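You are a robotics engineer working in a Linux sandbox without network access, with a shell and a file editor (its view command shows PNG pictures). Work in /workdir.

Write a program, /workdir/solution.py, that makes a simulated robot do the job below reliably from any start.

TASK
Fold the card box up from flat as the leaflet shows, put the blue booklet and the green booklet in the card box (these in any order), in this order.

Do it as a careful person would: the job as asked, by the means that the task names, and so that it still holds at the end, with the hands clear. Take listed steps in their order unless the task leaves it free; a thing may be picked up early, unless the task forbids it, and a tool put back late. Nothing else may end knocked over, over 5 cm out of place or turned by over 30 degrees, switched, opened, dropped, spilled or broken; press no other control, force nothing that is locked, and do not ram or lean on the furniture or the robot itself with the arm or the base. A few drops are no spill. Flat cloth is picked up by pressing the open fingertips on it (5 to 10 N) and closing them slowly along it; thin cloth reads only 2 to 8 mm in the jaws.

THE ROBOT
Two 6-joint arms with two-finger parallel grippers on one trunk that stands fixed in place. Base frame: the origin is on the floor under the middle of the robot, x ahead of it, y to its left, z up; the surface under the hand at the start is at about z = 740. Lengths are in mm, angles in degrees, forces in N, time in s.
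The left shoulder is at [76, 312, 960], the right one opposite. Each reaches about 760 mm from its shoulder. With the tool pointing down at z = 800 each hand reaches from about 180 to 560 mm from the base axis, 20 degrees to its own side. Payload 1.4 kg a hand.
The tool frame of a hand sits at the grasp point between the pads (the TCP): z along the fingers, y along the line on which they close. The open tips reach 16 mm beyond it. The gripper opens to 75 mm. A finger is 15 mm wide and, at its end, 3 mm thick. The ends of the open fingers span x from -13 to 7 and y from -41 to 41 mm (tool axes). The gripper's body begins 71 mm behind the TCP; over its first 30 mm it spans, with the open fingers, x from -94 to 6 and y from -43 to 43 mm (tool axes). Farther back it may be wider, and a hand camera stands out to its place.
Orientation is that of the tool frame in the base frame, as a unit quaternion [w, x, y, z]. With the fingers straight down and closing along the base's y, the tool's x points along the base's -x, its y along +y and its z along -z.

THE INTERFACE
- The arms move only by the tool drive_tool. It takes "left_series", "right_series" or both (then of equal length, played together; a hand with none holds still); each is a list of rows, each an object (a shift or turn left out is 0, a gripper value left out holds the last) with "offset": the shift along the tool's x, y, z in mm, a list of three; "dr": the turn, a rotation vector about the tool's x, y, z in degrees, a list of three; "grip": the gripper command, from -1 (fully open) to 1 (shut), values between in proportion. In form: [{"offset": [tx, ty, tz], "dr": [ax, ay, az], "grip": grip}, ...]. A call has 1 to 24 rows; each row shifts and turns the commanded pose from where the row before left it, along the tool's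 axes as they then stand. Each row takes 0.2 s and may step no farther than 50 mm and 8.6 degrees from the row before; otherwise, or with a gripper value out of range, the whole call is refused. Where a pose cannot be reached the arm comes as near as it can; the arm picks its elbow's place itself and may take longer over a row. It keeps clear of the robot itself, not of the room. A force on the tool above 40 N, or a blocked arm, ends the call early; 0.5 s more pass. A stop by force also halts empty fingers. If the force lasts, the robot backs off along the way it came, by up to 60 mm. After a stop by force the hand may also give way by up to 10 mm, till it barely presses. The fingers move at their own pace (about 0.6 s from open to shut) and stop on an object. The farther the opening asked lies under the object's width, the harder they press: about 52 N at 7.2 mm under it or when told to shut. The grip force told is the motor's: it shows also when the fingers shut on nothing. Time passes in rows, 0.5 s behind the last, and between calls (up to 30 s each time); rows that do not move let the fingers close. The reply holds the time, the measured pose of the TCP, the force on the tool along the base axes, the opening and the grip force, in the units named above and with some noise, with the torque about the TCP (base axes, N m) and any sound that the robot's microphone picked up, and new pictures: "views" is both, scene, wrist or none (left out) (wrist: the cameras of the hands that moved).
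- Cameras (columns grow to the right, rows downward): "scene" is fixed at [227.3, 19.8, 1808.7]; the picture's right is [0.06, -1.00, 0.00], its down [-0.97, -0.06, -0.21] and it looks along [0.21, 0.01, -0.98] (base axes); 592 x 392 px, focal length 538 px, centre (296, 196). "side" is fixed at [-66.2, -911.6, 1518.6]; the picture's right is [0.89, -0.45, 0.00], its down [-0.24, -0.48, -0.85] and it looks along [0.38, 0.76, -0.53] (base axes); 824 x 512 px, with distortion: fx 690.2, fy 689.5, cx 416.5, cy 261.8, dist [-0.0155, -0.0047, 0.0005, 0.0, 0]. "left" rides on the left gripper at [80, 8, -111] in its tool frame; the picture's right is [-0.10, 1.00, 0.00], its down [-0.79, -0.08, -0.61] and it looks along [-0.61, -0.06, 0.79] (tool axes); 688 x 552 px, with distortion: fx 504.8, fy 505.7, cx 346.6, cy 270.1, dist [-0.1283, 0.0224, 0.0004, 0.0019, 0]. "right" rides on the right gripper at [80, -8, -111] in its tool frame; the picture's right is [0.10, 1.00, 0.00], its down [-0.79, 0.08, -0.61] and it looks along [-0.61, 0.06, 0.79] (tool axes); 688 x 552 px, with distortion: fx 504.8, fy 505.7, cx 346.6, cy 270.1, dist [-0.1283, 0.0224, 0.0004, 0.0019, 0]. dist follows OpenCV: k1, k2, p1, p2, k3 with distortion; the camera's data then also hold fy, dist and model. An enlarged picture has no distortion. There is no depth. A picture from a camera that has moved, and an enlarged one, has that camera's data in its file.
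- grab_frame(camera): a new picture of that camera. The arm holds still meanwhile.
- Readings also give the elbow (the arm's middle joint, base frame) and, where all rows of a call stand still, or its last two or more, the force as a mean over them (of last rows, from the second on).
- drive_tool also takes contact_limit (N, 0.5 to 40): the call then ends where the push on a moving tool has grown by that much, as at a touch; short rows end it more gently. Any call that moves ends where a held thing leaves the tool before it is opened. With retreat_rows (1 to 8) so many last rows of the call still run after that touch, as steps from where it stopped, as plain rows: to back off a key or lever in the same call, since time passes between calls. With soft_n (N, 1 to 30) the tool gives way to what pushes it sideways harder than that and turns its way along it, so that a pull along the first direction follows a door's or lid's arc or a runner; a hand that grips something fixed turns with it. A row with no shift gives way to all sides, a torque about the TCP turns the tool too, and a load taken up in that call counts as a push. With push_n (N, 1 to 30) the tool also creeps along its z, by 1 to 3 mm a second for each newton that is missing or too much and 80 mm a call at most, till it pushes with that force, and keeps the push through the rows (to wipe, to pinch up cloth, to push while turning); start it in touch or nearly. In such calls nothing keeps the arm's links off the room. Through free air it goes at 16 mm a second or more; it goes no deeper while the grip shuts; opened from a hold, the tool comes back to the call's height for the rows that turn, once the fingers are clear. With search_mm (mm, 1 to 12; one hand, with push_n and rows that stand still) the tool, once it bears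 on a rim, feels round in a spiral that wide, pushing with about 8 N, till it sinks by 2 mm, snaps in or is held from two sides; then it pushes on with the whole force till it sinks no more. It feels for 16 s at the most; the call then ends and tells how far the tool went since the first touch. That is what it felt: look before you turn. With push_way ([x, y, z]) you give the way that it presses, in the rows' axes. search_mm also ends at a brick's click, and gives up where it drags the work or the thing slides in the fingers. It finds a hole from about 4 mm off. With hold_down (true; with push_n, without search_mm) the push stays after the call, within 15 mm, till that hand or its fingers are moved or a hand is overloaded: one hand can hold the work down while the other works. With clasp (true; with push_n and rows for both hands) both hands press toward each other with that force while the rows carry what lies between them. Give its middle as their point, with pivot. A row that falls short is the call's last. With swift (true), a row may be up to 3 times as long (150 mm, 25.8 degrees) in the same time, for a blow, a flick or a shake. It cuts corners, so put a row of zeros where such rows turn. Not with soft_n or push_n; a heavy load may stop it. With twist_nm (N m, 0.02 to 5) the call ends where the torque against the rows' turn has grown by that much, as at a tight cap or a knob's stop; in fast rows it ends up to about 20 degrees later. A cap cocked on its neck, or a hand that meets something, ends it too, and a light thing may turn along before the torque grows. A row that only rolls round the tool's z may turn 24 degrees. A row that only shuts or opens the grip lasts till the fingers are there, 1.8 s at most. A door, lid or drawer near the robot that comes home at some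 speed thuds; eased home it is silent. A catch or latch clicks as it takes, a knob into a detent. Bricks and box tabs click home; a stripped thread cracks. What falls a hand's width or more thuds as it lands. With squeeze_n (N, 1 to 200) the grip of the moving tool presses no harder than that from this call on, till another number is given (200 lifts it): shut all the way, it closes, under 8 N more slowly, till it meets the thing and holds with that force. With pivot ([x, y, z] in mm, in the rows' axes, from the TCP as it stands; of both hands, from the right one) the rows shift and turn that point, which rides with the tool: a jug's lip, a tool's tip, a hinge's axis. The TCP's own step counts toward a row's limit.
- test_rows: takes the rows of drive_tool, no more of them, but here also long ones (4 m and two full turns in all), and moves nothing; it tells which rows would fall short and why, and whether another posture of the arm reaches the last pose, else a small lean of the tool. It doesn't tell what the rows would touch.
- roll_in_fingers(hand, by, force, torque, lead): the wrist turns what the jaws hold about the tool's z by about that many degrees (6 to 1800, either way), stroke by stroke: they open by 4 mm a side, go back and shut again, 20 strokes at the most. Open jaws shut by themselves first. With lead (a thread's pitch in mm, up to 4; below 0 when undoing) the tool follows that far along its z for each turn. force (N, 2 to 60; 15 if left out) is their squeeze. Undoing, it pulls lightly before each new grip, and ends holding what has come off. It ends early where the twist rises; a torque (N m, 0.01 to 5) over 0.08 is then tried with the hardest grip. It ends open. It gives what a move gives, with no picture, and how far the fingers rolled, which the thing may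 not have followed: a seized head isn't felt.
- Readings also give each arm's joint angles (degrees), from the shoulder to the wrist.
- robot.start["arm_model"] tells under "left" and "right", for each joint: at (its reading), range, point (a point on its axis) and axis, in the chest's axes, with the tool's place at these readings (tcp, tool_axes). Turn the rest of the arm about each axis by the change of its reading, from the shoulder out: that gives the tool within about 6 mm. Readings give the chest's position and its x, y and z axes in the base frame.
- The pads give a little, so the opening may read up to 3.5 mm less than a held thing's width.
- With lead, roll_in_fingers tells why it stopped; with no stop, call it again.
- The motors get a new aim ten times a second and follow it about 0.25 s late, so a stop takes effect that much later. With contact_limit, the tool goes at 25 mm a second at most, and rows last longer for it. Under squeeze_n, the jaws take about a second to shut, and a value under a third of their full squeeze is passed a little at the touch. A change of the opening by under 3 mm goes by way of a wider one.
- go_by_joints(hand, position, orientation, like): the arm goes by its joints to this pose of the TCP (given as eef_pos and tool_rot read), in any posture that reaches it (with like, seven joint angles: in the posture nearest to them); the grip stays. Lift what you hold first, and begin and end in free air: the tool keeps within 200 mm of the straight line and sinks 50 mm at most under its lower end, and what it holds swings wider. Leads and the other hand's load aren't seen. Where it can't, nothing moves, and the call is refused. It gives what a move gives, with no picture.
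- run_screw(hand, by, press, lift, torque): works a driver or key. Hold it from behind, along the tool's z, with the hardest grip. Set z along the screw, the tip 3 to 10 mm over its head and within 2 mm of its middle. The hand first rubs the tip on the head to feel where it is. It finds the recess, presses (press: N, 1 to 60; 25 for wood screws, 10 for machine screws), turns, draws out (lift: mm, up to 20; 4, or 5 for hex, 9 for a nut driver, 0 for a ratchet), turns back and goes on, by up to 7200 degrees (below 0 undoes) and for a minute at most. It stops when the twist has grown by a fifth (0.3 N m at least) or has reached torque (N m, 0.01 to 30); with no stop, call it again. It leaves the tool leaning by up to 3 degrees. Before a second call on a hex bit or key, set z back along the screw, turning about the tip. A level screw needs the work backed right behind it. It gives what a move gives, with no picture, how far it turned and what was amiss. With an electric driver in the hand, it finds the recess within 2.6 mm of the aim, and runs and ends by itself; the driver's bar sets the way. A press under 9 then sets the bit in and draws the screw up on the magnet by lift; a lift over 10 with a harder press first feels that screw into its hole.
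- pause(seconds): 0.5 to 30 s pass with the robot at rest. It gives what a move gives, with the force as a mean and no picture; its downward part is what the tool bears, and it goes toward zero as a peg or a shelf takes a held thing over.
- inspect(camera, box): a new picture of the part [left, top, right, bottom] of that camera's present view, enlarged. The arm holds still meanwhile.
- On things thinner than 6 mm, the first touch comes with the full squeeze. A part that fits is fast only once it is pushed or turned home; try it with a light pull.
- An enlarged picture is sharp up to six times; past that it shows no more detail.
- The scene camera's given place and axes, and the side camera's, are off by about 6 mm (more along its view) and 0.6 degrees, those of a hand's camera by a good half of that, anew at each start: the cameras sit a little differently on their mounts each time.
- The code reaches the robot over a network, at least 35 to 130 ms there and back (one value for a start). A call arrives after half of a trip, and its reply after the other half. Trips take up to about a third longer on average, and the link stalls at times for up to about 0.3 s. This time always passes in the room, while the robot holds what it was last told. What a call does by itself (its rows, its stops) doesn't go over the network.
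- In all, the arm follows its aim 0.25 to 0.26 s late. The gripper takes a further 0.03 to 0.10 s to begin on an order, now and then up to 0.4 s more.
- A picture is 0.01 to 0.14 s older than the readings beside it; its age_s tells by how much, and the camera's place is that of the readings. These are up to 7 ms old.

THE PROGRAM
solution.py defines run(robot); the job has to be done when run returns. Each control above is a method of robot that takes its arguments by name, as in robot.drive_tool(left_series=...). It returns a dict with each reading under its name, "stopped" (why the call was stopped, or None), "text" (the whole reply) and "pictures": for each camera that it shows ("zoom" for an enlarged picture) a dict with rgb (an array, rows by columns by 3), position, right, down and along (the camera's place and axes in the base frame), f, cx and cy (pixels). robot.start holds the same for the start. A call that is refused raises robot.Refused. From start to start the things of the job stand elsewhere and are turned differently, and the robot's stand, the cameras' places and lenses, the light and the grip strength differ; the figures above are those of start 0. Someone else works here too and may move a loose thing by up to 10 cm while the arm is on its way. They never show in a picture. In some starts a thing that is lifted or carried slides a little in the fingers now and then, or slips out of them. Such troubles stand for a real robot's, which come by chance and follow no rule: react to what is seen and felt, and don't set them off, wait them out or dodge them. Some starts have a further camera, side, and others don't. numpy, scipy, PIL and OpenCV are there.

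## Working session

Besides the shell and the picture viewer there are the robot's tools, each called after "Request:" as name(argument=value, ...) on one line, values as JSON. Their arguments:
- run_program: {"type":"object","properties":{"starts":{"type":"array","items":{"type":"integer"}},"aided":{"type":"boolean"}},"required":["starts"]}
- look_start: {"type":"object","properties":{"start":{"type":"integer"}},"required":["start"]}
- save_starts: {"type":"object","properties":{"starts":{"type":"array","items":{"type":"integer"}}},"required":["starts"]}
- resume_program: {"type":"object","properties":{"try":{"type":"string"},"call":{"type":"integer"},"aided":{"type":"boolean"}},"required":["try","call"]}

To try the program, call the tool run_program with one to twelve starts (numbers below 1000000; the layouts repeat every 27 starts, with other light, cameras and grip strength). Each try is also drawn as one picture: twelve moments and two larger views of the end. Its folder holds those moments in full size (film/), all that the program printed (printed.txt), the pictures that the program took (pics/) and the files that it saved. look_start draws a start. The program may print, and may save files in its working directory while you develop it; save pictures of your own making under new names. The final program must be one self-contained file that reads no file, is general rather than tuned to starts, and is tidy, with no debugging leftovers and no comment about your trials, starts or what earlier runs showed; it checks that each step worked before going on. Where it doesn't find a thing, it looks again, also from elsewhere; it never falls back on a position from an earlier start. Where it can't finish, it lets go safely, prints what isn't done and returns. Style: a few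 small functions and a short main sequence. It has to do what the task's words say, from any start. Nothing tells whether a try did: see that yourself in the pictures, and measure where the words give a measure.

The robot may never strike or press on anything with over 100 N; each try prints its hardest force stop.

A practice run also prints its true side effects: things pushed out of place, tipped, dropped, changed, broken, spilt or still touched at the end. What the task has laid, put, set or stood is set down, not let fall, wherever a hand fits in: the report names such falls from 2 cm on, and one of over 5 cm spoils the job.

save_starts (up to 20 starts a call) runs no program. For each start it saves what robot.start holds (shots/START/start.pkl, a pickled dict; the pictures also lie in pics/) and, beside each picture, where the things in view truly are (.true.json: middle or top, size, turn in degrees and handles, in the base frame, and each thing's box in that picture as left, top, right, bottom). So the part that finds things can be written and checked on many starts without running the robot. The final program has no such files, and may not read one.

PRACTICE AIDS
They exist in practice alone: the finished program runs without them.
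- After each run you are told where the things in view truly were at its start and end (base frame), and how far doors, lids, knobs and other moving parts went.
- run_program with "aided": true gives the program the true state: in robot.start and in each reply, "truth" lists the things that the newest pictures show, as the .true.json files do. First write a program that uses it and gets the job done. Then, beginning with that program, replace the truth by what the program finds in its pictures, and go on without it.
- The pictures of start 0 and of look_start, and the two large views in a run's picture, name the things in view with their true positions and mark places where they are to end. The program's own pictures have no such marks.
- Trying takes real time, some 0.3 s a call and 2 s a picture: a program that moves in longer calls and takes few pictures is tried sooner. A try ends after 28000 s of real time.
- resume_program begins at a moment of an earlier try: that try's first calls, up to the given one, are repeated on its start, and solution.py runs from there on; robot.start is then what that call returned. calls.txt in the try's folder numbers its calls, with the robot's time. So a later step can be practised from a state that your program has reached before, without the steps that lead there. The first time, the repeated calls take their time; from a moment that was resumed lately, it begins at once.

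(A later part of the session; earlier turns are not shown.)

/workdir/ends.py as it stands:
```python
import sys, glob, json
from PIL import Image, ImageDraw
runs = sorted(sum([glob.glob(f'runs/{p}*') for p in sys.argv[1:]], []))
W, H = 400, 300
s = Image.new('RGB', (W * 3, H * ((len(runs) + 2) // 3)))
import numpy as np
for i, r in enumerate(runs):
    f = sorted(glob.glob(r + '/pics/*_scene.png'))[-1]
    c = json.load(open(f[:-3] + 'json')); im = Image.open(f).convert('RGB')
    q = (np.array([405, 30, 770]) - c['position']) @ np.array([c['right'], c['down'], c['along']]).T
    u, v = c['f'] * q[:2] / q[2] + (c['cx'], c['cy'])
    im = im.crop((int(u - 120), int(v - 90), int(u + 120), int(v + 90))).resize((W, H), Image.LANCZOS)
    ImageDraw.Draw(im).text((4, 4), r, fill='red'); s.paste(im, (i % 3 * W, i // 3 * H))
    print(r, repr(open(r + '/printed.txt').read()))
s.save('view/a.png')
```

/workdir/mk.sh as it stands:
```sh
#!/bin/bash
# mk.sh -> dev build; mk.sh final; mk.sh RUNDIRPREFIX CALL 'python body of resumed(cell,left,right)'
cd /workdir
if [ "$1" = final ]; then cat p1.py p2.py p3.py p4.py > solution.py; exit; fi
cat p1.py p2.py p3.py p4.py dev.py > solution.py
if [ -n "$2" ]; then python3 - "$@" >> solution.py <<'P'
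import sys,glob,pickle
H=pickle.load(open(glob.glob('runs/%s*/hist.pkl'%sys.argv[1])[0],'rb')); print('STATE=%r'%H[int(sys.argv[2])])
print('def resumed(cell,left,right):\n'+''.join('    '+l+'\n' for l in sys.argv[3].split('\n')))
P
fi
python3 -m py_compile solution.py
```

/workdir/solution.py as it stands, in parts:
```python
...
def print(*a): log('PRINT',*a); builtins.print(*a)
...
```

Request:
run_program(starts=[7,8125,17,12], aided=true)

```text
start 7: the program ran to its end; ended at 412 s after 283 calls; force stops 0; side effects: none; picture: runs/108_start7/film.png
truly, at the start (base frame, mm): card box middle [312.0, 24.0, 753.0], turned -91.0 degrees; blue booklet middle [364.0, 361.0, 763.0], turned -62.0 degrees; card box inside top [316.0, 24.0, 755.0], turned -91.0 degrees; green booklet middle [286.0, -313.0, 763.0], turned 176.0 degrees; card box right inner wall middle [311.0, -148.0, 753.0], turned to 0.0 degrees (shut 90.0, open 0.0); card box right wall top middle [311.0, -121.0, 753.0], turned to 0.0 degrees (shut 90.0, open 0.0); card box right outer wall middle [311.0, -94.0, 753.0], turned to 0.0 degrees (shut 90.0, open 0.0); card box right front ear middle [227.0, -92.0, 753.0], turned to 0.0 degrees (shut 90.0, open 0.0); card box right back ear middle [395.0, -94.0, 753.0], turned to 0.0 degrees (shut 90.0, open 0.0); blue work board middle [302.0, 24.0, 746.0], turned -91.0 degrees; card box front wall middle [227.0, 25.0, 753.0], turned to 0.0 degrees (shut 90.0, open 0.0); card box back wall middle [398.0, 23.0, 753.0], turned to 0.0 degrees (shut 90.0, open 0.0); leaflet middle [579.0, -60.0, 873.0], turned -93.0 degrees; card box left outer wall middle [313.0, 141.0, 753.0], turned to 0.0 degrees (shut 90.0, open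 0.0); card box left front ear middle [229.0, 141.0, 753.0], turned to 0.0 degrees (shut 90.0, open 0.0); card box left back ear middle [398.0, 140.0, 753.0], turned to 0.0 degrees (shut 90.0, open 0.0)
truly, at the end (base frame, mm): card box middle [371.0, 17.0, 753.0], turned -91.0 degrees; blue booklet middle [371.0, 53.0, 766.0], turned -91.0 degrees; card box inside top [375.0, 17.0, 755.0], turned -91.0 degrees; green booklet middle [372.0, -22.0, 766.0], turned 89.0 degrees; blue paste cloth middle [482.0, -620.0, 767.0], its own corners [[543.0, -620.0, 755.0], [502.0, -696.0, 746.0], [551.0, -654.0, 746.0], [442.0, -529.0, 741.0]], 20% lying open; rag tray middle [587.0, -632.0, 747.0], turned -90.0 degrees; card box left wall top middle [373.0, 107.0, 802.0], turned to 80.6 degrees (shut 90.0, open 0.0); card box left front ear middle [338.0, 108.0, 777.0], turned to 89.5 degrees (shut 90.0, open 0.0); card box left outer wall middle [373.0, 111.0, 778.0], turned to 89.5 degrees (shut 90.0, open 0.0); card box left inner wall middle [373.0, 104.0, 779.0], turned to 98.4 degrees (shut 90.0, open 0.0); card box left back ear middle [408.0, 106.0, 777.0], turned to 89.5 degrees (shut 90.0, open 0.0)
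truly, parts that move: card box right inner wall turns from 90 (shut) to 0 (open) degrees: 0 at the start, 0 to 105.8 on the way, 98 at the end; card box right wall top turns from 90 (shut) to 0 (open) degrees: 0 at the start, 0 to 99.8 on the way, 81 at the end; card box right outer wall turns from 90 (shut) to 0 (open) degrees: 0 at the start, 0 to 90.6 on the way, 89.5 at the end; card box right front ear turns from 90 (shut) to 0 (open) degrees: 0 at the start, 0 to 156.1 on the way, 89.5 at the end; card box right back ear turns from 90 (shut) to 0 (open) degrees: 0 at the start, -24.7 to 157.2 on the way, 89.5 at the end; card box front wall turns from 90 (shut) to 0 (open) degrees: 0 at the start, 0 to 94.7 on the way, 89.3 at the end; card box back wall turns from 90 (shut) to 0 (open) degrees: 0 at the start, 0 to 147.4 on the way, 88.9 at the end; card box left outer wall turns from 90 (shut) to 0 (open) degrees: 0 at the start, 0 to 90.6 on the way, 89.5 at the end
Trying to put the blue booklet in: the booklet is not in the jaws

start 8125: the program ran to its end; ended at 368 s after 253 calls; force stops 0; side effects: none; picture: runs/108_start8125/film.png
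truly, at the start (base frame, mm): card box middle [370.0, -12.0, 753.0], turned -90.0 degrees; blue booklet middle [329.0, 244.0, 763.0], turned 21.0 degrees; card box inside top [374.0, -12.0, 755.0], turned -90.0 degrees; green booklet middle [317.0, -314.0, 763.0], turned -141.0 degrees; card box left front ear middle [285.0, 104.0, 753.0], turned to 0.0 degrees (shut 90.0, open 0.0); card box left outer wall middle [369.0, 105.0, 753.0], turned to 0.0 degrees (shut 90.0, open 0.0); card box front wall middle [284.0, -13.0, 753.0], turned to 0.0 degrees (shut 90.0, open 0.0); card box left wall top middle [369.0, 132.0, 753.0], turned to 0.0 degrees (shut 90.0, open 0.0); card box right front ear middle [286.0, -130.0, 753.0], turned to 0.0 degrees (shut 90.0, open 0.0); card box left inner wall middle [369.0, 159.0, 753.0], turned to 0.0 degrees (shut 90.0, open 0.0); card box right inner wall middle [370.0, -184.0, 753.0], turned to 0.0 degrees (shut 90.0, open 0.0); card box right wall top middle [370.0, -157.0, 753.0], turned to 0.0 degrees (shut 90.0, open 0.0); card box right outer wall middle [370.0, -130.0, 753.0], turned to 0.0 degrees (shut 90.0, open 0.0); blue work board middle [360.0, -12.0, 746.0], turned -90.0 degrees; card box left back ear middle [453.0, 105.0, 753.0], turned to 0.0 degrees (shut 90.0, open 0.0); card box right back ear middle [454.0, -129.0, 753.0], turned to 0.0 degrees (shut 90.0, open 0.0)
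truly, at the end (base frame, mm): card box middle [406.0, -7.0, 753.0], turned -87.0 degrees; blue booklet middle [406.0, 28.0, 766.0], turned 94.0 degrees; card box inside top [410.0, -7.0, 755.0], turned -87.0 degrees; green booklet middle [412.0, -44.0, 766.0], turned -87.0 degrees; blue paste cloth middle [532.0, -620.0, 767.0], its own corners [[593.0, -620.0, 755.0], [552.0, -696.0, 746.0], [601.0, -654.0, 746.0], [492.0, -529.0, 741.0]], 20% lying open; card box left wall top middle [401.0, 83.0, 802.0], turned to 80.1 degrees (shut 90.0, open 0.0); card box left front ear middle [366.0, 81.0, 777.0], turned to 89.5 degrees (shut 90.0, open 0.0); rag tray middle [637.0, -632.0, 747.0], turned -90.0 degrees; card box left outer wall middle [401.0, 86.0, 778.0], turned to 89.5 degrees (shut 90.0, open 0.0); card box left inner wall middle [401.0, 79.0, 779.0], turned to 98.9 degrees (shut 90.0, open 0.0); card box right front ear middle [376.0, -99.0, 777.0], turned to 89.5 degrees (shut 90.0, open 0.0); card box right wall top middle [411.0, -97.0, 802.0], turned to 81.3 degrees (shut 90.0, open 0.0)
truly, parts that move: card box left front ear turns from 90 (shut) to 0 (open) degrees: 0 at the start, 0 to 157.1 on the way, 89.5 at the end; card box left outer wall turns from 90 (shut) to 0 (open) degrees: 0 at the start, 0 to 90.6 on the way, 89.5 at the end; card box front wall turns from 90 (shut) to 0 (open) degrees: 0 at the start, 0 to 94.9 on the way, 89 at the end; card box left wall top turns from 90 (shut) to 0 (open) degrees: 0 at the start, 0 to 98.9 on the way, 80.1 at the end; card box right front ear turns from 90 (shut) to 0 (open) degrees: 0 at the start, 0 to 157.3 on the way, 89.5 at the end; card box left inner wall turns from 90 (shut) to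 0 (open) degrees: 0 at the start, 0 to 104.2 on the way, 98.9 at the end; card box right inner wall turns from 90 (shut) to 0 (open) degrees: 0 at the start, 0 to 109.8 on the way, 97.8 at the end; card box right wall top turns from 90 (shut) to 0 (open) degrees: 0 at the start, 0 to 99.4 on the way, 81.3 at the end

start 17: the program ran to its end; ended at 393 s after 252 calls; force stops 0; side effects: none; picture: runs/108_start17/film.png
truly, at the start (base frame, mm): card box middle [367.0, 65.0, 753.0], turned -91.0 degrees; blue booklet middle [442.0, 369.0, 763.0], turned 94.0 degrees; card box inside top [371.0, 64.0, 755.0], turned -91.0 degrees; green booklet middle [431.0, -265.0, 763.0], turned -131.0 degrees; card box right front ear middle [280.0, -51.0, 753.0], turned to 0.0 degrees (shut 90.0, open 0.0); card box right wall top middle [364.0, -80.0, 753.0], turned to 0.0 degrees (shut 90.0, open 0.0); card box right outer wall middle [365.0, -53.0, 753.0], turned to 0.0 degrees (shut 90.0, open 0.0); card box right inner wall middle [364.0, -107.0, 753.0], turned to 0.0 degrees (shut 90.0, open 0.0); card box left inner wall middle [369.0, 236.0, 753.0], turned to 0.0 degrees (shut 90.0, open 0.0); card box left wall top middle [369.0, 209.0, 753.0], turned to 0.0 degrees (shut 90.0, open 0.0); card box front wall middle [281.0, 66.0, 753.0], turned to 0.0 degrees (shut 90.0, open 0.0); card box left front ear middle [284.0, 183.0, 753.0], turned to 0.0 degrees (shut 90.0, open 0.0); card box left outer wall middle [369.0, 182.0, 753.0], turned to 0.0 degrees (shut 90.0, open 0.0); blue work board middle [357.0, 65.0, 746.0], turned -91.0 degrees; card box right back ear middle [449.0, -54.0, 753.0], turned to 0.0 degrees (shut 90.0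, open 0.0); card box left back ear middle [453.0, 180.0, 753.0], turned to 0.0 degrees (shut 90.0, open 0.0)
truly, at the end (base frame, mm): card box middle [401.0, 68.0, 753.0], turned -89.0 degrees; blue booklet middle [406.0, 103.0, 766.0], turned 91.0 degrees; card box inside top [405.0, 68.0, 755.0], turned -89.0 degrees; green booklet middle [404.0, 30.0, 766.0], turned -89.0 degrees; blue paste cloth middle [532.0, -570.0, 767.0], its own corners [[594.0, -570.0, 755.0], [552.0, -646.0, 746.0], [601.0, -604.0, 746.0], [492.0, -479.0, 741.0]], 20% lying open; card box left wall top middle [400.0, 158.0, 802.0], turned to 81.0 degrees (shut 90.0, open 0.0); card box left front ear middle [365.0, 157.0, 776.0], turned to 89.5 degrees (shut 90.0, open 0.0); card box left outer wall middle [400.0, 161.0, 778.0], turned to 89.5 degrees (shut 90.0, open 0.0); card box left inner wall middle [400.0, 154.0, 779.0], turned to 98.0 degrees (shut 90.0, open 0.0); card box left back ear middle [435.0, 158.0, 778.0], turned to 89.5 degrees (shut 90.0, open 0.0); rag tray middle [637.0, -582.0, 747.0], turned -90.0 degrees
truly, parts that move: card box right front ear turns from 90 (shut) to 0 (open) degrees: 0 at the start, 0 to 157.5 on the way, 89.5 at the end; card box right wall top turns from 90 (shut) to 0 (open) degrees: 0 at the start, 0 to 99.7 on the way, 80.3 at the end; card box right outer wall turns from 90 (shut) to 0 (open) degrees: 0 at the start, 0 to 90.6 on the way, 89.5 at the end; card box right inner wall turns from 90 (shut) to 0 (open) degrees: 0 at the start, 0 to 110.3 on the way, 98.8 at the end; card box left inner wall turns from 90 (shut) to 0 (open) degrees: 0 at the start, 0 to 106.6 on the way, 98 at the end; card box left wall top turns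 from 90 (shut) to 0 (open) degrees: 0 at the start, 0 to 99.3 on the way, 81 at the end; card box front wall turns from 90 (shut) to 0 (open) degrees: 0 at the start, 0 to 95.2 on the way, 89.6 at the end; card box left front ear turns from 90 (shut) to 0 (open) degrees: 0 at the start, 0 to 159.6 on the way, 89.5 at the end

start 12: the program ran to its end; ended at 378 s after 254 calls; force stops 0; side effects: none; picture: runs/108_start12/film.png
truly, at the start (base frame, mm): card box middle [416.0, 41.0, 753.0], turned -90.0 degrees; blue booklet middle [439.0, 364.0, 763.0], turned -132.0 degrees; card box inside top [420.0, 41.0, 755.0], turned -90.0 degrees; green booklet middle [310.0, -243.0, 763.0], turned 154.0 degrees; card box right front ear middle [331.0, -75.0, 753.0], turned to 0.0 degrees (shut 90.0, open 0.0); card box front wall middle [331.0, 41.0, 753.0], turned to 0.0 degrees (shut 90.0, open 0.0); card box right outer wall middle [416.0, -77.0, 753.0], turned to 0.0 degrees (shut 90.0, open 0.0); card box right wall top middle [415.0, -104.0, 753.0], turned to 0.0 degrees (shut 90.0, open 0.0); card box right inner wall middle [415.0, -131.0, 753.0], turned to 0.0 degrees (shut 90.0, open 0.0); blue work board middle [406.0, 41.0, 746.0], turned -90.0 degrees; card box right back ear middle [500.0, -76.0, 753.0], turned to 0.0 degrees (shut 90.0, open 0.0); card box left front ear middle [332.0, 158.0, 753.0], turned to 0.0 degrees (shut 90.0, open 0.0); card box back wall middle [502.0, 40.0, 753.0], turned to 0.0 degrees (shut 90.0, open 0.0); card box left outer wall middle [417.0, 158.0, 753.0], turned to 0.0 degrees (shut 90.0, open 0.0); card box left wall top middle [417.0, 186.0, 753.0], turned to 0.0 degrees (shut 90.0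, open 0.0); card box left inner wall middle [417.0, 213.0, 753.0], turned to 0.0 degrees (shut 90.0, open 0.0)
truly, at the end (base frame, mm): card box middle [395.0, 35.0, 753.0], turned -88.0 degrees; blue booklet middle [400.0, 70.0, 766.0], turned -88.0 degrees; card box inside top [399.0, 35.0, 755.0], turned -88.0 degrees; green booklet middle [400.0, -2.0, 766.0], turned 92.0 degrees; blue paste cloth middle [582.0, -620.0, 767.0], its own corners [[644.0, -620.0, 755.0], [602.0, -696.0, 746.0], [651.0, -654.0, 746.0], [542.0, -529.0, 741.0]], 20% lying open; card box left wall top middle [392.0, 125.0, 802.0], turned to 81.1 degrees (shut 90.0, open 0.0); card box left front ear middle [357.0, 124.0, 777.0], turned to 89.5 degrees (shut 90.0, open 0.0); card box left outer wall middle [391.0, 129.0, 778.0], turned to 89.5 degrees (shut 90.0, open 0.0); card box left inner wall middle [392.0, 121.0, 779.0], turned to 97.9 degrees (shut 90.0, open 0.0); card box left back ear middle [426.0, 126.0, 777.0], turned to 89.5 degrees (shut 90.0, open 0.0)
truly, parts that move: card box right front ear turns from 90 (shut) to 0 (open) degrees: 0 at the start, 0 to 159.5 on the way, 89.5 at the end; card box front wall turns from 90 (shut) to 0 (open) degrees: 0 at the start, 0 to 93.1 on the way, 89.3 at the end; card box right outer wall turns from 90 (shut) to 0 (open) degrees: 0 at the start, 0 to 90.6 on the way, 89.5 at the end; card box right wall top turns from 90 (shut) to 0 (open) degrees: 0 at the start, 0 to 100 on the way, 80.5 at the end; card box right inner wall turns from 90 (shut) to 0 (open) degrees: 0 at the start, 0 to 109 on the way, 98.6 at the end; card box right back ear turns from 90 (shut) to 0 (open) degrees: 0 at the start, -38.6 to 159.8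 on the way, 89.5 at the end; card box left front ear turns from 90 (shut) to 0 (open) degrees: 0 at the start, 0 to 157.9 on the way, 89.5 at the end; card box back wall turns from 90 (shut) to 0 (open) degrees: 0 at the start, 0 to 151.8 on the way, 89.3 at the end
```

```bash
cd /workdir && for r in runs/108*; do echo $r; grep -A1 "fold_ear:16" $r/log.txt | grep -v "^--" | cut -c1-110; grep "HINGE\|PRINT\|STOP" $r/log.txt | cut -c1-100 | tr '\n' ';'; echo; done; grep -B14 -A3 PRINT runs/108_start7/log.txt | cut -c1-130
```

```text
runs/108_start12
101 fold_ear:16 l [101 112 22] e [2 0 2] op55.7  box[1.2 -0.1 -0.1]
102 fold_ear:17 l [59 66 22] e [-1 4 0] op55.7 lbe130 box[1.2 -0.1 -0.1]
106 fold_ear:16 l [-80 124 24] e [8 1 4] op56.1  box[1.2 -0.1 -0.1]
107 fold_ear:17 l [-59 64 22] e [1 2 0] op56.1 lfe132 box[2.2 -1.1 -1.1]
158 fold_ear:16 r [100 112 23] e [0 0 3] op56.5  box[-0.7 1.9 0.1]
159 fold_ear:17 r [60 67 22] e [0 5 0] op56.5 rbe131 box[-0.7 1.9 0.1]
163 fold_ear:16 r [-77 124 25] e [10 0 5] op56.0  box[-0.7 1.9 0.1]
164 fold_ear:17 r [-58 65 23] e [2 3 1] op56.0 rfe131 box[0.3 2.9 0.1]
100 HINGE left back ear -18 / -17.2;100 HINGE left front ear -3 / 0.0;114 HINGE left back ear 87 / 86.9;114 HINGE left front ear 90 / 87.2;157 HINGE right back ear -18 / -17.1;157 HINGE right front ear 0 / 0.0;171 HINGE right back ear 87 / 88.5;171 HINGE right front ear 90 / 88.3;   STOP 190 stopped in row 4 (right hand): the held thing left the tool; the comma;
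runs/108_start17
100 fold_ear:16 l [101 111 23] e [1 -1 3] op48.9  box[-1.2 -2.8 0.3]
101 fold_ear:17 l [60 67 22] e [0 5 0] op56.1 lbe131 box[-1.2 -2.8 0.3]
105 fold_ear:16 l [-76 125 23] e [11 0 3] op55.6  box[-1.2 -2.8 0.3]
106 fold_ear:17 l [-58 64 21] e [2 2 -1] op55.6 lfe130 box[-0.2 -3.8 -0.7]
157 fold_ear:16 r [100 112 23] e [0 0 3] op40.7  box[-2.4 2.6 0.6]
158 fold_ear:17 r [60 67 22] e [0 5 0] op56.0 rbe128 box[-2.4 2.6 0.6]
162 fold_ear:16 r [-78 123 24] e [9 -1 4] op56.0  box[-2.4 2.6 0.6]
163 fold_ear:17 r [-58 65 22] e [2 3 0] op56.0 rfe127 box[-2.4 2.6 0.6]
99 HINGE left back ear -12 / -10.4;99 HINGE left front ear 0 / 0.0;113 HINGE left back ear 99 / 92.9;113 HINGE left front ear 96 / 88.5;156 HINGE right back ear -12 / -10.3;156 HINGE right front ear 0 / 0.0;170 HINGE right back ear 87 / 87.4;170 HINGE right front ear 87 / 87.2;
runs/108_start7
109 fold_ear:16 l [100 112 23] e [1 0 3] op18.2  box[0.6 -3.1 0.4]
110 fold_ear:17 l [58 66 22] e [-2 4 0] op56.0 lbe127 box[0.6 -3.1 0.4]
114 fold_ear:16 l [-78 123 24] e [9 -2 4] op55.8  box[0.6 -3.1 0.4]
115 fold_ear:17 l [-59 64 22] e [1 2 0] op55.8 lfe130 box[0.6 -4.1 0.4]
166 fold_ear:16 r [99 110 22] e [-1 -2 2] op13.4  box[-1.3 3.4 0.4]
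167 fold_ear:17 r [60 66 21] e [0 4 -1] op56.1 rbe128 box[-1.3 3.4 0.4]
171 fold_ear:16 r [-79 123 24] e [9 -1 4] op56.2  box[-1.3 3.4 0.4]
172 fold_ear:17 r [-58 65 23] e [2 3 1] op56.1 rfe128 box[-1.3 3.4 0.4]
108 HINGE left back ear -12 / -9.5;108 HINGE left front ear 0 / 0.0;122 HINGE left back ear 87 / 86.7;122 HINGE left front ear 90 / 87.4;165 HINGE right back ear -9 / -9.4;165 HINGE right front ear 0 / 0.0;179 HINGE right back ear 87 / 87.0;179 HINGE right front ear 87 / 86.4;   STOP 230 stopped in row 11 (left hand): the held thing left the tool; the comma;PRINT Trying to put the blue booklet in: the booklet is not in the jaws;
runs/108_start8125
101 fold_ear:16 l [99 113 22] e [0 1 2] op34.3  box[-1.5 -3.9 0.4]
102 fold_ear:17 l [60 67 23] e [0 5 1] op55.7 lbe128 box[-1.5 -3.9 0.4]
106 fold_ear:16 l [-77 125 24] e [10 1 4] op55.9  box[-1.5 -3.9 0.4]
107 fold_ear:17 l [-57 66 22] e [3 4 0] op55.9 lfe127 box[-1.5 -3.9 0.4]
158 fold_ear:16 r [101 112 22] e [1 0 2] op31.9  box[-1.6 3 1.1]
159 fold_ear:17 r [60 67 23] e [0 5 1] op56.2 rbe128 box[-2.6 3 0.1]
163 fold_ear:16 r [-76 124 25] e [11 -1 5] op56.1  box[-1.6 3 0.1]
164 fold_ear:17 r [-59 64 23] e [1 2 1] op56.2 rfe132 box[-1.6 3 1.1]
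100 HINGE left back ear -12 / -12.4;100 HINGE left front ear 0 / 0.0;114 HINGE left back ear 84 / 84.7;114 HINGE left front ear 90 / 87.0;   STOP 130 stopped in row 3 (left hand): the held thing left the tool; the comman;157 HINGE right back ear -12 / -12.3;157 HINGE right front ear 0 / 0.0;171 HINGE right back ear 84 / 86.6;171 HINGE right front ear 87 / 86.6;
217 pick_book:2 l [-25 331 102] e [3 0 2] op75.3  box[2.7 0.2 0.9]
219 COVER blue [361.3 362.2 774] err [1.3 1.7] 0 z 763.0 tilt 0
220 pick_book:5 l [-17 341 66] e [0 -1 2] op75.3  box[2.7 0.2 0.9]
222 COVER blue [361.6 362.4 774] err [1 1.4] 0 z 763.0 tilt 0
223 pick_book:5 l [-17 341 66] e [0 -1 2] op75.3  box[2.7 0.2 0.9]
224 lower:2 l [-15 342 37] e [2 -1 2] op75.3  box[2.7 0.2 0.9]
225 pick_book:7 l [-15 342 32] e [1 -1 1] op75.3  box[2.7 0.2 0.9]
226 lower:2 l [-15 342 -3] e [2 0 7] op75.2  box[2.7 0.2 0.9]
227 pick_book:9 l [-18 341 -1] e [-1 -1 -1] op75.3  box[2.7 0.2 0.9]
228 pick_book:10 l op56.4  box[2.7 0.2 0.9]
229 lay_bookl:3 l [-18 341 74] e [-1 -2 -2] op56.4  box[2.7 0.2 0.9]
   NOTE 230 stopped in row 11 (left hand): the held thing left the tool; the commanded pose is now the measured one
   STOP 230 stopped in row 11 (left hand): the held thing left the tool; the comma
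231 lay_bookl:5 l [-1 36 77] e [-1 0 1] op0.0  box[2.7 0.2 0.9]
PRINT Trying to put the blue booklet in: the booklet is not in the jaws
232 withdraw:8 l op28.1  box[2.7 0.2 0.9]
233 withdraw:11 l [-7 36 135] e [-1 0 -2] op28.1  box[2.7 0.2 0.9]
234 park:4 l [-114 460 187] e [1 2 -1] op28.1  box[2.7 0.2 0.9]
```

```bash
cd /workdir && ./mk.sh final && awk 'length>120' solution.py; python3 -m py_compile solution.py && python3 -m pyflakes solution.py 2>/dev/null; mkdir -p old/v79 && cp p1.py p2.py p3.py p4.py solution.py old/v79/ && md5sum solution.py && grep -n "truth\|open(\|pickle" solution.py; python3 -c "
for n in [8101,8102,8107,*range(8127,8165)]: print(n,n%27,end='; ')"
```

```text
23ffabf527c8a8f8388098a18b5d295f  solution.py
8101 1; 8102 2; 8107 7; 8127 0; 8128 1; 8129 2; 8130 3; 8131 4; 8132 5; 8133 6; 8134 7; 8135 8; 8136 9; 8137 10; 8138 11; 8139 12; 8140 13; 8141 14; 8142 15; 8143 16; 8144 17; 8145 18; 8146 19; 8147 20; 8148 21; 8149 22; 8150 23; 8151 24; 8152 25; 8153 26; 8154 0; 8155 1; 8156 2; 8157 3; 8158 4; 8159 5; 8160 6; 8161 7; 8162 8; 8163 9; 8164 10; 
```

Request:
run_program(starts=[8101,8102,8107,8144,8152,8127])

```text
start 8101: the program ran to its end; ended at 414 s after 269 calls; force stops 0; side effects: none; picture: runs/109_start8101/film.png
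truly, at the start (base frame, mm): card box middle [516.0, 90.0, 753.0], turned -90.0 degrees; blue booklet middle [591.0, 368.0, 763.0], turned -37.0 degrees; card box inside top [520.0, 90.0, 755.0], turned -90.0 degrees; green booklet middle [542.0, -211.0, 763.0], turned 53.0 degrees; card box left front ear middle [432.0, 206.0, 753.0], turned to 0.0 degrees (shut 90.0, open 0.0); card box left inner wall middle [516.0, 261.0, 753.0], turned to 0.0 degrees (shut 90.0, open 0.0)
truly, at the end (base frame, mm): card box middle [445.0, 85.0, 753.0], turned -87.0 degrees; blue booklet middle [448.0, 121.0, 766.0], turned -87.0 degrees; card box inside top [449.0, 85.0, 755.0], turned -87.0 degrees; green booklet middle [445.0, 48.0, 766.0], turned 93.0 degrees; card box left front ear middle [405.0, 173.0, 777.0], turned to 89.5 degrees (shut 90.0, open 0.0); card box left wall top middle [440.0, 175.0, 802.0], turned to 80.7 degrees (shut 90.0, open 0.0); card box left outer wall middle [440.0, 178.0, 778.0], turned to 89.5 degrees (shut 90.0, open 0.0); card box left inner wall middle [440.0, 171.0, 779.0], turned to 98.3 degrees (shut 90.0, open 0.0); card box left back ear middle [475.0, 177.0, 777.0], turned to 89.5 degrees (shut 90.0, open 0.0)
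truly, parts that move: card box left front ear turns from 90 (shut) to 0 (open) degrees: 0 at the start, 0 to 159.1 on the way, 89.5 at the end; card box left inner wall turns from 90 (shut) to 0 (open) degrees: 0 at the start, 0 to 105.4 on the way, 98.3 at the end; card box left wall top turns from 90 (shut) to 0 (open) degrees: 0 at the start, 0 to 99.5 on the way, 80.7 at the end; card box left outer wall turns from 90 (shut) to 0 (open) degrees: 0 at the start, 0 to 90.6 on the way, 89.5 at the end; card box right front ear turns from 90 (shut) to 0 (open) degrees: 0 at the start, 0 to 157.1 on the way, 89.5 at the end; card box right inner wall turns from 90 (shut) to 0 (open) degrees: 0 at the start, 0 to 111.5 on the way, 99.1 at the end; card box right wall top turns from 90 (shut) to 0 (open) degrees: 0 at the start, 0 to 99.3 on the way, 79.9 at the end; card box right outer wall turns from 90 (shut) to 0 (open) degrees: 0 at the start, 0 to 90.6 on the way, 89.5 at the end

start 8102: the program ran to its end; ended at 395 s after 252 calls; force stops 0; side effects: none; picture: runs/109_start8102/film.png
truly, at the start (base frame, mm): card box middle [416.0, 18.0, 753.0], turned -90.0 degrees; blue booklet middle [472.0, 320.0, 763.0], turned -59.0 degrees; card box inside top [420.0, 18.0, 755.0], turned -90.0 degrees; green booklet middle [397.0, -329.0, 762.0], turned 54.0 degrees; card box right front ear middle [332.0, -100.0, 753.0], turned to 0.0 degrees (shut 90.0, open 0.0); card box front wall middle [330.0, 17.0, 753.0], turned to -0.0 degrees (shut 90.0, open 0.0); card box right outer wall middle [417.0, -100.0, 753.0], turned to 0.0 degrees (shut 90.0, open 0.0); card box right wall top middle [417.0, -127.0, 753.0], turned to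 0.0 degrees (shut 90.0, open 0.0); card box right inner wall middle [417.0, -154.0, 753.0], turned to 0.0 degrees (shut 90.0, open 0.0); blue work board middle [406.0, 18.0, 746.0], turned -90.0 degrees; card box left front ear middle [331.0, 134.0, 753.0], turned to 0.0 degrees (shut 90.0, open 0.0); card box right back ear middle [501.0, -99.0, 753.0], turned to 0.0 degrees (shut 90.0, open 0.0); card box back wall middle [502.0, 18.0, 753.0], turned to -0.0 degrees (shut 90.0, open 0.0); card box left outer wall middle [415.0, 135.0, 753.0], turned to 0.0 degrees (shut 90.0, open 0.0); card box left wall top middle [415.0, 162.0, 753.0], turned to 0.0 degrees (shut 90.0, open 0.0); card box left inner wall middle [415.0, 189.0, 753.0], turned to 0.0 degrees (shut 90.0, open 0.0)
truly, at the end (base frame, mm): card box middle [386.0, 11.0, 753.0], turned -88.0 degrees; blue booklet middle [390.0, 46.0, 766.0], turned -88.0 degrees; card box inside top [390.0, 11.0, 755.0], turned -88.0 degrees; green booklet middle [396.0, -28.0, 766.0], turned 95.0 degrees; blue paste cloth middle [582.0, -620.0, 767.0], its own corners [[643.0, -620.0, 755.0], [602.0, -696.0, 746.0], [651.0, -654.0, 746.0], [542.0, -529.0, 741.0]], 20% lying open; card box left wall top middle [383.0, 101.0, 802.0], turned to 80.5 degrees (shut 90.0, open 0.0); card box left front ear middle [348.0, 100.0, 776.0], turned to 89.5 degrees (shut 90.0, open 0.0); card box right wall top middle [390.0, -79.0, 802.0], turned to 79.9 degrees (shut 90.0, open 0.0); card box right front ear middle [355.0, -80.0, 776.0], turned to 89.5 degrees (shut 90.0, open 0.0); card box left outer wall middle [383.0, 104.0, 778.0], turned to 89.5 degrees (shut 90.0, open 0.0)
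truly, parts that move: card box right front ear turns from 90 (shut) to 0 (open) degrees: 0 at the start, 0 to 157.3 on the way, 89.5 at the end; card box front wall turns from 90 (shut) to 0 (open) degrees: -0 at the start, -0 to 95 on the way, 89.7 at the end; card box right outer wall turns from 90 (shut) to 0 (open) degrees: 0 at the start, 0 to 90.6 on the way, 89.5 at the end; card box right wall top turns from 90 (shut) to 0 (open) degrees: 0 at the start, 0 to 100 on the way, 79.9 at the end; card box right inner wall turns from 90 (shut) to 0 (open) degrees: 0 at the start, 0 to 103.5 on the way, 99.1 at the end; card box left front ear turns from 90 (shut) to 0 (open) degrees: 0 at the start, 0 to 158.1 on the way, 89.5 at the end; card box right back ear turns from 90 (shut) to 0 (open) degrees: 0 at the start, -31.1 to 159.2 on the way, 89.5 at the end; card box back wall turns from 90 (shut) to 0 (open) degrees: -0 at the start, -0 to 149.6 on the way, 89.2 at the end

start 8107: the program ran to its end; ended at 397 s after 271 calls; force stops 0; side effects: none; picture: runs/109_start8107/film.png
truly, at the start (base frame, mm): card box middle [312.0, 24.0, 753.0], turned -91.0 degrees; blue booklet middle [364.0, 361.0, 763.0], turned -62.0 degrees; card box inside top [316.0, 24.0, 755.0], turned -91.0 degrees; green booklet middle [286.0, -313.0, 763.0], turned 176.0 degrees; card box left outer wall middle [313.0, 141.0, 753.0], turned to 0.0 degrees (shut 90.0, open 0.0); card box left wall top middle [314.0, 169.0, 753.0], turned to 0.0 degrees (shut 90.0, open 0.0); card box left inner wall middle [314.0, 195.0, 753.0], turned to 0.0 degrees (shut 90.0, open 0.0); card box left front ear middle [229.0, 141.0, 753.0], turned to 0.0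 degrees (shut 90.0, open 0.0); card box left back ear middle [398.0, 140.0, 753.0], turned to 0.0 degrees (shut 90.0, open 0.0); blue work board middle [302.0, 24.0, 746.0], turned -91.0 degrees; card box front wall middle [227.0, 25.0, 753.0], turned to 0.0 degrees (shut 90.0, open 0.0); card box back wall middle [398.0, 23.0, 753.0], turned to 0.0 degrees (shut 90.0, open 0.0); card box right front ear middle [227.0, -92.0, 753.0], turned to 0.0 degrees (shut 90.0, open 0.0); card box right outer wall middle [311.0, -94.0, 753.0], turned to 0.0 degrees (shut 90.0, open 0.0); card box right wall top middle [311.0, -121.0, 753.0], turned to 0.0 degrees (shut 90.0, open 0.0); card box right inner wall middle [311.0, -148.0, 753.0], turned to 0.0 degrees (shut 90.0, open 0.0)
truly, at the end (base frame, mm): card box middle [373.0, 27.0, 753.0], turned -89.0 degrees; blue booklet middle [371.0, 65.0, 766.0], turned -89.0 degrees; card box inside top [377.0, 27.0, 755.0], turned -89.0 degrees; green booklet middle [370.0, -7.0, 766.0], turned 90.0 degrees; blue paste cloth middle [482.0, -620.0, 767.0], its own corners [[543.0, -620.0, 755.0], [502.0, -696.0, 746.0], [551.0, -654.0, 746.0], [442.0, -529.0, 741.0]], 20% lying open; card box left wall top middle [371.0, 117.0, 802.0], turned to 80.6 degrees (shut 90.0, open 0.0); card box left front ear middle [337.0, 116.0, 777.0], turned to 89.5 degrees (shut 90.0, open 0.0); card box left outer wall middle [371.0, 120.0, 778.0], turned to 89.5 degrees (shut 90.0, open 0.0); rag tray middle [587.0, -632.0, 747.0], turned -90.0 degrees; card box left inner wall middle [371.0, 113.0, 779.0], turned to 98.4 degrees (shut 90.0, open 0.0); card box left back ear middle [407.0, 117.0, 777.0], turned to 89.5 degrees (shut 90.0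, open 0.0)
truly, parts that move: card box left outer wall turns from 90 (shut) to 0 (open) degrees: 0 at the start, 0 to 90.6 on the way, 89.5 at the end; card box left wall top turns from 90 (shut) to 0 (open) degrees: 0 at the start, 0 to 99 on the way, 80.6 at the end; card box left inner wall turns from 90 (shut) to 0 (open) degrees: 0 at the start, 0 to 111.3 on the way, 98.4 at the end; card box left front ear turns from 90 (shut) to 0 (open) degrees: 0 at the start, 0 to 157.5 on the way, 89.5 at the end; card box left back ear turns from 90 (shut) to 0 (open) degrees: 0 at the start, -45.6 to 156 on the way, 89.5 at the end; card box front wall turns from 90 (shut) to 0 (open) degrees: 0 at the start, 0 to 95.1 on the way, 89.3 at the end; card box back wall turns from 90 (shut) to 0 (open) degrees: 0 at the start, 0 to 153.8 on the way, 88.6 at the end; card box right front ear turns from 90 (shut) to 0 (open) degrees: 0 at the start, 0 to 159.5 on the way, 89.5 at the end

start 8144: the program ran to its end; ended at 390 s after 254 calls; force stops 0; side effects: none; picture: runs/109_start8144/film.png
truly, at the start (base frame, mm): card box middle [367.0, 65.0, 753.0], turned -91.0 degrees; blue booklet middle [442.0, 369.0, 763.0], turned 94.0 degrees; card box inside top [371.0, 64.0, 755.0], turned -91.0 degrees; green booklet middle [431.0, -265.0, 763.0], turned -131.0 degrees; card box left outer wall middle [369.0, 182.0, 753.0], turned to 0.0 degrees (shut 90.0, open 0.0); card box left wall top middle [369.0, 209.0, 753.0], turned to 0.0 degrees (shut 90.0, open 0.0); card box right wall top middle [364.0, -80.0, 753.0], turned to 0.0 degrees (shut 90.0, open 0.0); card box right inner wall middle [364.0, -107.0, 753.0], turned to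 0.0 degrees (shut 90.0, open 0.0); card box left inner wall middle [369.0, 236.0, 753.0], turned to 0.0 degrees (shut 90.0, open 0.0); card box right outer wall middle [365.0, -53.0, 753.0], turned to 0.0 degrees (shut 90.0, open 0.0); card box right front ear middle [280.0, -51.0, 753.0], turned to 0.0 degrees (shut 90.0, open 0.0); card box left front ear middle [284.0, 183.0, 753.0], turned to 0.0 degrees (shut 90.0, open 0.0); card box left back ear middle [453.0, 180.0, 753.0], turned to 0.0 degrees (shut 90.0, open 0.0); card box right back ear middle [449.0, -54.0, 753.0], turned to 0.0 degrees (shut 90.0, open 0.0); blue work board middle [357.0, 65.0, 746.0], turned -91.0 degrees; card box front wall middle [281.0, 66.0, 753.0], turned to 0.0 degrees (shut 90.0, open 0.0)
truly, at the end (base frame, mm): card box middle [402.0, 64.0, 753.0], turned -89.0 degrees; blue booklet middle [401.0, 100.0, 766.0], turned 91.0 degrees; card box inside top [406.0, 64.0, 755.0], turned -89.0 degrees; green booklet middle [403.0, 27.0, 766.0], turned -89.0 degrees; blue paste cloth middle [532.0, -570.0, 767.0], its own corners [[594.0, -570.0, 755.0], [552.0, -646.0, 746.0], [601.0, -604.0, 746.0], [492.0, -479.0, 741.0]], 20% lying open; card box left wall top middle [400.0, 154.0, 802.0], turned to 80.5 degrees (shut 90.0, open 0.0); card box left front ear middle [366.0, 153.0, 777.0], turned to 89.5 degrees (shut 90.0, open 0.0); card box left outer wall middle [400.0, 157.0, 778.0], turned to 89.5 degrees (shut 90.0, open 0.0); card box left inner wall middle [400.0, 150.0, 779.0], turned to 98.5 degrees (shut 90.0, open 0.0); card box left back ear middle [436.0, 155.0, 777.0], turned to 89.5 degrees (shut 90.0, open 0.0); rag tray middle [637.0, -582.0, 747.0], turned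 -90.0 degrees
truly, parts that move: card box left outer wall turns from 90 (shut) to 0 (open) degrees: 0 at the start, 0 to 90.6 on the way, 89.5 at the end; card box left wall top turns from 90 (shut) to 0 (open) degrees: 0 at the start, 0 to 99.8 on the way, 80.5 at the end; card box right wall top turns from 90 (shut) to 0 (open) degrees: 0 at the start, 0 to 100.1 on the way, 80.7 at the end; card box right inner wall turns from 90 (shut) to 0 (open) degrees: 0 at the start, 0 to 104.6 on the way, 98.3 at the end; card box left inner wall turns from 90 (shut) to 0 (open) degrees: 0 at the start, 0 to 111.2 on the way, 98.5 at the end; card box right outer wall turns from 90 (shut) to 0 (open) degrees: 0 at the start, 0 to 90.6 on the way, 89.5 at the end; card box right front ear turns from 90 (shut) to 0 (open) degrees: 0 at the start, 0 to 157.9 on the way, 89.5 at the end; card box left front ear turns from 90 (shut) to 0 (open) degrees: 0 at the start, 0 to 162.6 on the way, 89.5 at the end

start 8152: the program ran to its end; ended at 379 s after 253 calls; force stops 0; side effects: none; picture: runs/109_start8152/film.png
truly, at the start (base frame, mm): card box middle [370.0, -12.0, 753.0], turned -90.0 degrees; blue booklet middle [329.0, 244.0, 763.0], turned 21.0 degrees; card box inside top [374.0, -12.0, 755.0], turned -90.0 degrees; green booklet middle [317.0, -314.0, 763.0], turned -141.0 degrees; card box left front ear middle [285.0, 104.0, 753.0], turned to 0.0 degrees (shut 90.0, open 0.0); card box right inner wall middle [370.0, -184.0, 753.0], turned to 0.0 degrees (shut 90.0, open 0.0); card box right wall top middle [370.0, -157.0, 753.0], turned to 0.0 degrees (shut 90.0, open 0.0); card box right outer wall middle [370.0, -130.0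, 753.0], turned to 0.0 degrees (shut 90.0, open 0.0); card box right front ear middle [286.0, -130.0, 753.0], turned to 0.0 degrees (shut 90.0, open 0.0); card box front wall middle [284.0, -13.0, 753.0], turned to 0.0 degrees (shut 90.0, open 0.0); card box left outer wall middle [369.0, 105.0, 753.0], turned to 0.0 degrees (shut 90.0, open 0.0); card box left wall top middle [369.0, 132.0, 753.0], turned to 0.0 degrees (shut 90.0, open 0.0); card box right back ear middle [454.0, -129.0, 753.0], turned to 0.0 degrees (shut 90.0, open 0.0); card box left inner wall middle [369.0, 159.0, 753.0], turned to 0.0 degrees (shut 90.0, open 0.0); blue work board middle [360.0, -12.0, 746.0], turned -90.0 degrees; card box left back ear middle [453.0, 105.0, 753.0], turned to 0.0 degrees (shut 90.0, open 0.0)
truly, at the end (base frame, mm): card box middle [411.0, -11.0, 753.0], turned -89.0 degrees; blue booklet middle [410.0, 26.0, 766.0], turned 91.0 degrees; card box inside top [415.0, -11.0, 755.0], turned -89.0 degrees; green booklet middle [417.0, -47.0, 766.0], turned -89.0 degrees; blue paste cloth middle [532.0, -620.0, 767.0], its own corners [[593.0, -620.0, 755.0], [552.0, -696.0, 746.0], [601.0, -654.0, 746.0], [492.0, -529.0, 741.0]], 20% lying open
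truly, parts that move: card box left front ear turns from 90 (shut) to 0 (open) degrees: 0 at the start, 0 to 158.6 on the way, 89.5 at the end; card box right inner wall turns from 90 (shut) to 0 (open) degrees: 0 at the start, 0 to 105.3 on the way, 98.3 at the end; card box right wall top turns from 90 (shut) to 0 (open) degrees: 0 at the start, 0 to 99.7 on the way, 80.8 at the end; card box right outer wall turns from 90 (shut) to 0 (open) degrees: 0 at the start, 0 to 90.6 on the way, 89.4 at the end; card box right front ear turns from 90 (shut) to 0 (open) degrees: 0 at the start, 0 to 158.8 on the way, 89.5 at the end; card box front wall turns from 90 (shut) to 0 (open) degrees: 0 at the start, 0 to 93.5 on the way, 88.7 at the end; card box left outer wall turns from 90 (shut) to 0 (open) degrees: 0 at the start, 0 to 90.6 on the way, 89.4 at the end; card box left wall top turns from 90 (shut) to 0 (open) degrees: 0 at the start, 0 to 99.2 on the way, 80.9 at the end

start 8127: the program ran to its end; ended at 399 s after 253 calls; force stops 0; side effects: none; picture: runs/109_start8127/film.png
truly, at the start (base frame, mm): card box middle [465.0, 30.0, 753.0], turned -91.0 degrees; blue booklet middle [438.0, 358.0, 763.0], turned 36.0 degrees; card box inside top [469.0, 30.0, 755.0], turned -91.0 degrees; green booklet middle [462.0, -292.0, 763.0], turned -82.0 degrees; card box right front ear middle [379.0, -86.0, 753.0], turned to 0.0 degrees (shut 90.0, open 0.0); card box front wall middle [379.0, 31.0, 753.0], turned to 0.0 degrees (shut 90.0, open 0.0); card box right wall top middle [463.0, -115.0, 753.0], turned to 0.0 degrees (shut 90.0, open 0.0); card box right outer wall middle [463.0, -87.0, 753.0], turned to 0.0 degrees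 (shut 90.0, open 0.0); card box right inner wall middle [463.0, -141.0, 753.0], turned to 0.0 degrees (shut 90.0, open 0.0); card box left front ear middle [382.0, 148.0, 753.0], turned to 0.0 degrees (shut 90.0, open 0.0); blue work board middle [455.0, 30.0, 746.0], turned -91.0 degrees; card box right back ear middle [548.0, -88.0, 753.0], turned to 0.0 degrees (shut 90.0, open 0.0); card box left outer wall middle [466.0, 148.0, 753.0], turned to 0.0 degrees (shut 90.0, open 0.0); card box left wall top middle [466.0, 175.0, 753.0], turned to 0.0 degrees (shut 90.0, open 0.0); card box left inner wall middle [467.0, 202.0, 753.0], turned to 0.0 degrees (shut 90.0, open 0.0); card box back wall middle [550.0, 29.0, 753.0], turned to 0.0 degrees (shut 90.0, open 0.0)
truly, at the end (base frame, mm): card box middle [391.0, 30.0, 753.0], turned -88.0 degrees; blue booklet middle [393.0, 66.0, 766.0], turned 92.0 degrees; card box inside top [395.0, 30.0, 755.0], turned -88.0 degrees; green booklet middle [394.0, -7.0, 766.0], turned -88.0 degrees; card box left wall top middle [388.0, 120.0, 802.0], turned to 80.6 degrees (shut 90.0, open 0.0); card box left front ear middle [354.0, 119.0, 776.0], turned to 89.5 degrees (shut 90.0, open 0.0); card box left outer wall middle [388.0, 123.0, 778.0], turned to 89.5 degrees (shut 90.0, open 0.0); card box left inner wall middle [388.0, 116.0, 779.0], turned to 98.4 degrees (shut 90.0, open 0.0); blue paste cloth middle [632.0, -620.0, 767.0], its own corners [[694.0, -620.0, 755.0], [652.0, -696.0, 746.0], [701.0, -654.0, 746.0], [592.0, -529.0, 741.0]], 20% lying open; card box left back ear middle [423.0, 121.0, 776.0], turned to 89.5 degrees (shut 90.0, open 0.0)
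truly, parts that move: card box right front ear turns from 90 (shut) to 0 (open) degrees: 0 at the start, 0 to 155 on the way, 89.5 at the end; card box front wall turns from 90 (shut) to 0 (open) degrees: 0 at the start, 0 to 95.3 on the way, 90.3 at the end; card box right wall top turns from 90 (shut) to 0 (open) degrees: 0 at the start, 0 to 99.3 on the way, 80.8 at the end; card box right outer wall turns from 90 (shut) to 0 (open) degrees: 0 at the start, 0 to 90.6 on the way, 89.5 at the end; card box right inner wall turns from 90 (shut) to 0 (open) degrees: 0 at the start, 0 to 107.4 on the way, 98.3 at the end; card box left front ear turns from 90 (shut) to 0 (open) degrees: 0 at the start, 0 to 164.7 on the way, 89.5 at the end; card box right back ear turns from 90 (shut) to 0 (open) degrees: 0 at the start, -39.9 to 158.1 on the way, 89.5 at the end; card box left outer wall turns from 90 (shut) to 0 (open) degrees: 0 at the start, 0 to 90.6 on the way, 89.5 at the end
```

```bash
cd /workdir && python3 ends.py 109
```

```text
runs/109_start8101 ''
runs/109_start8102 ''
runs/109_start8107 ''
runs/109_start8127 ''
runs/109_start8144 ''
runs/109_start8152 ''
```

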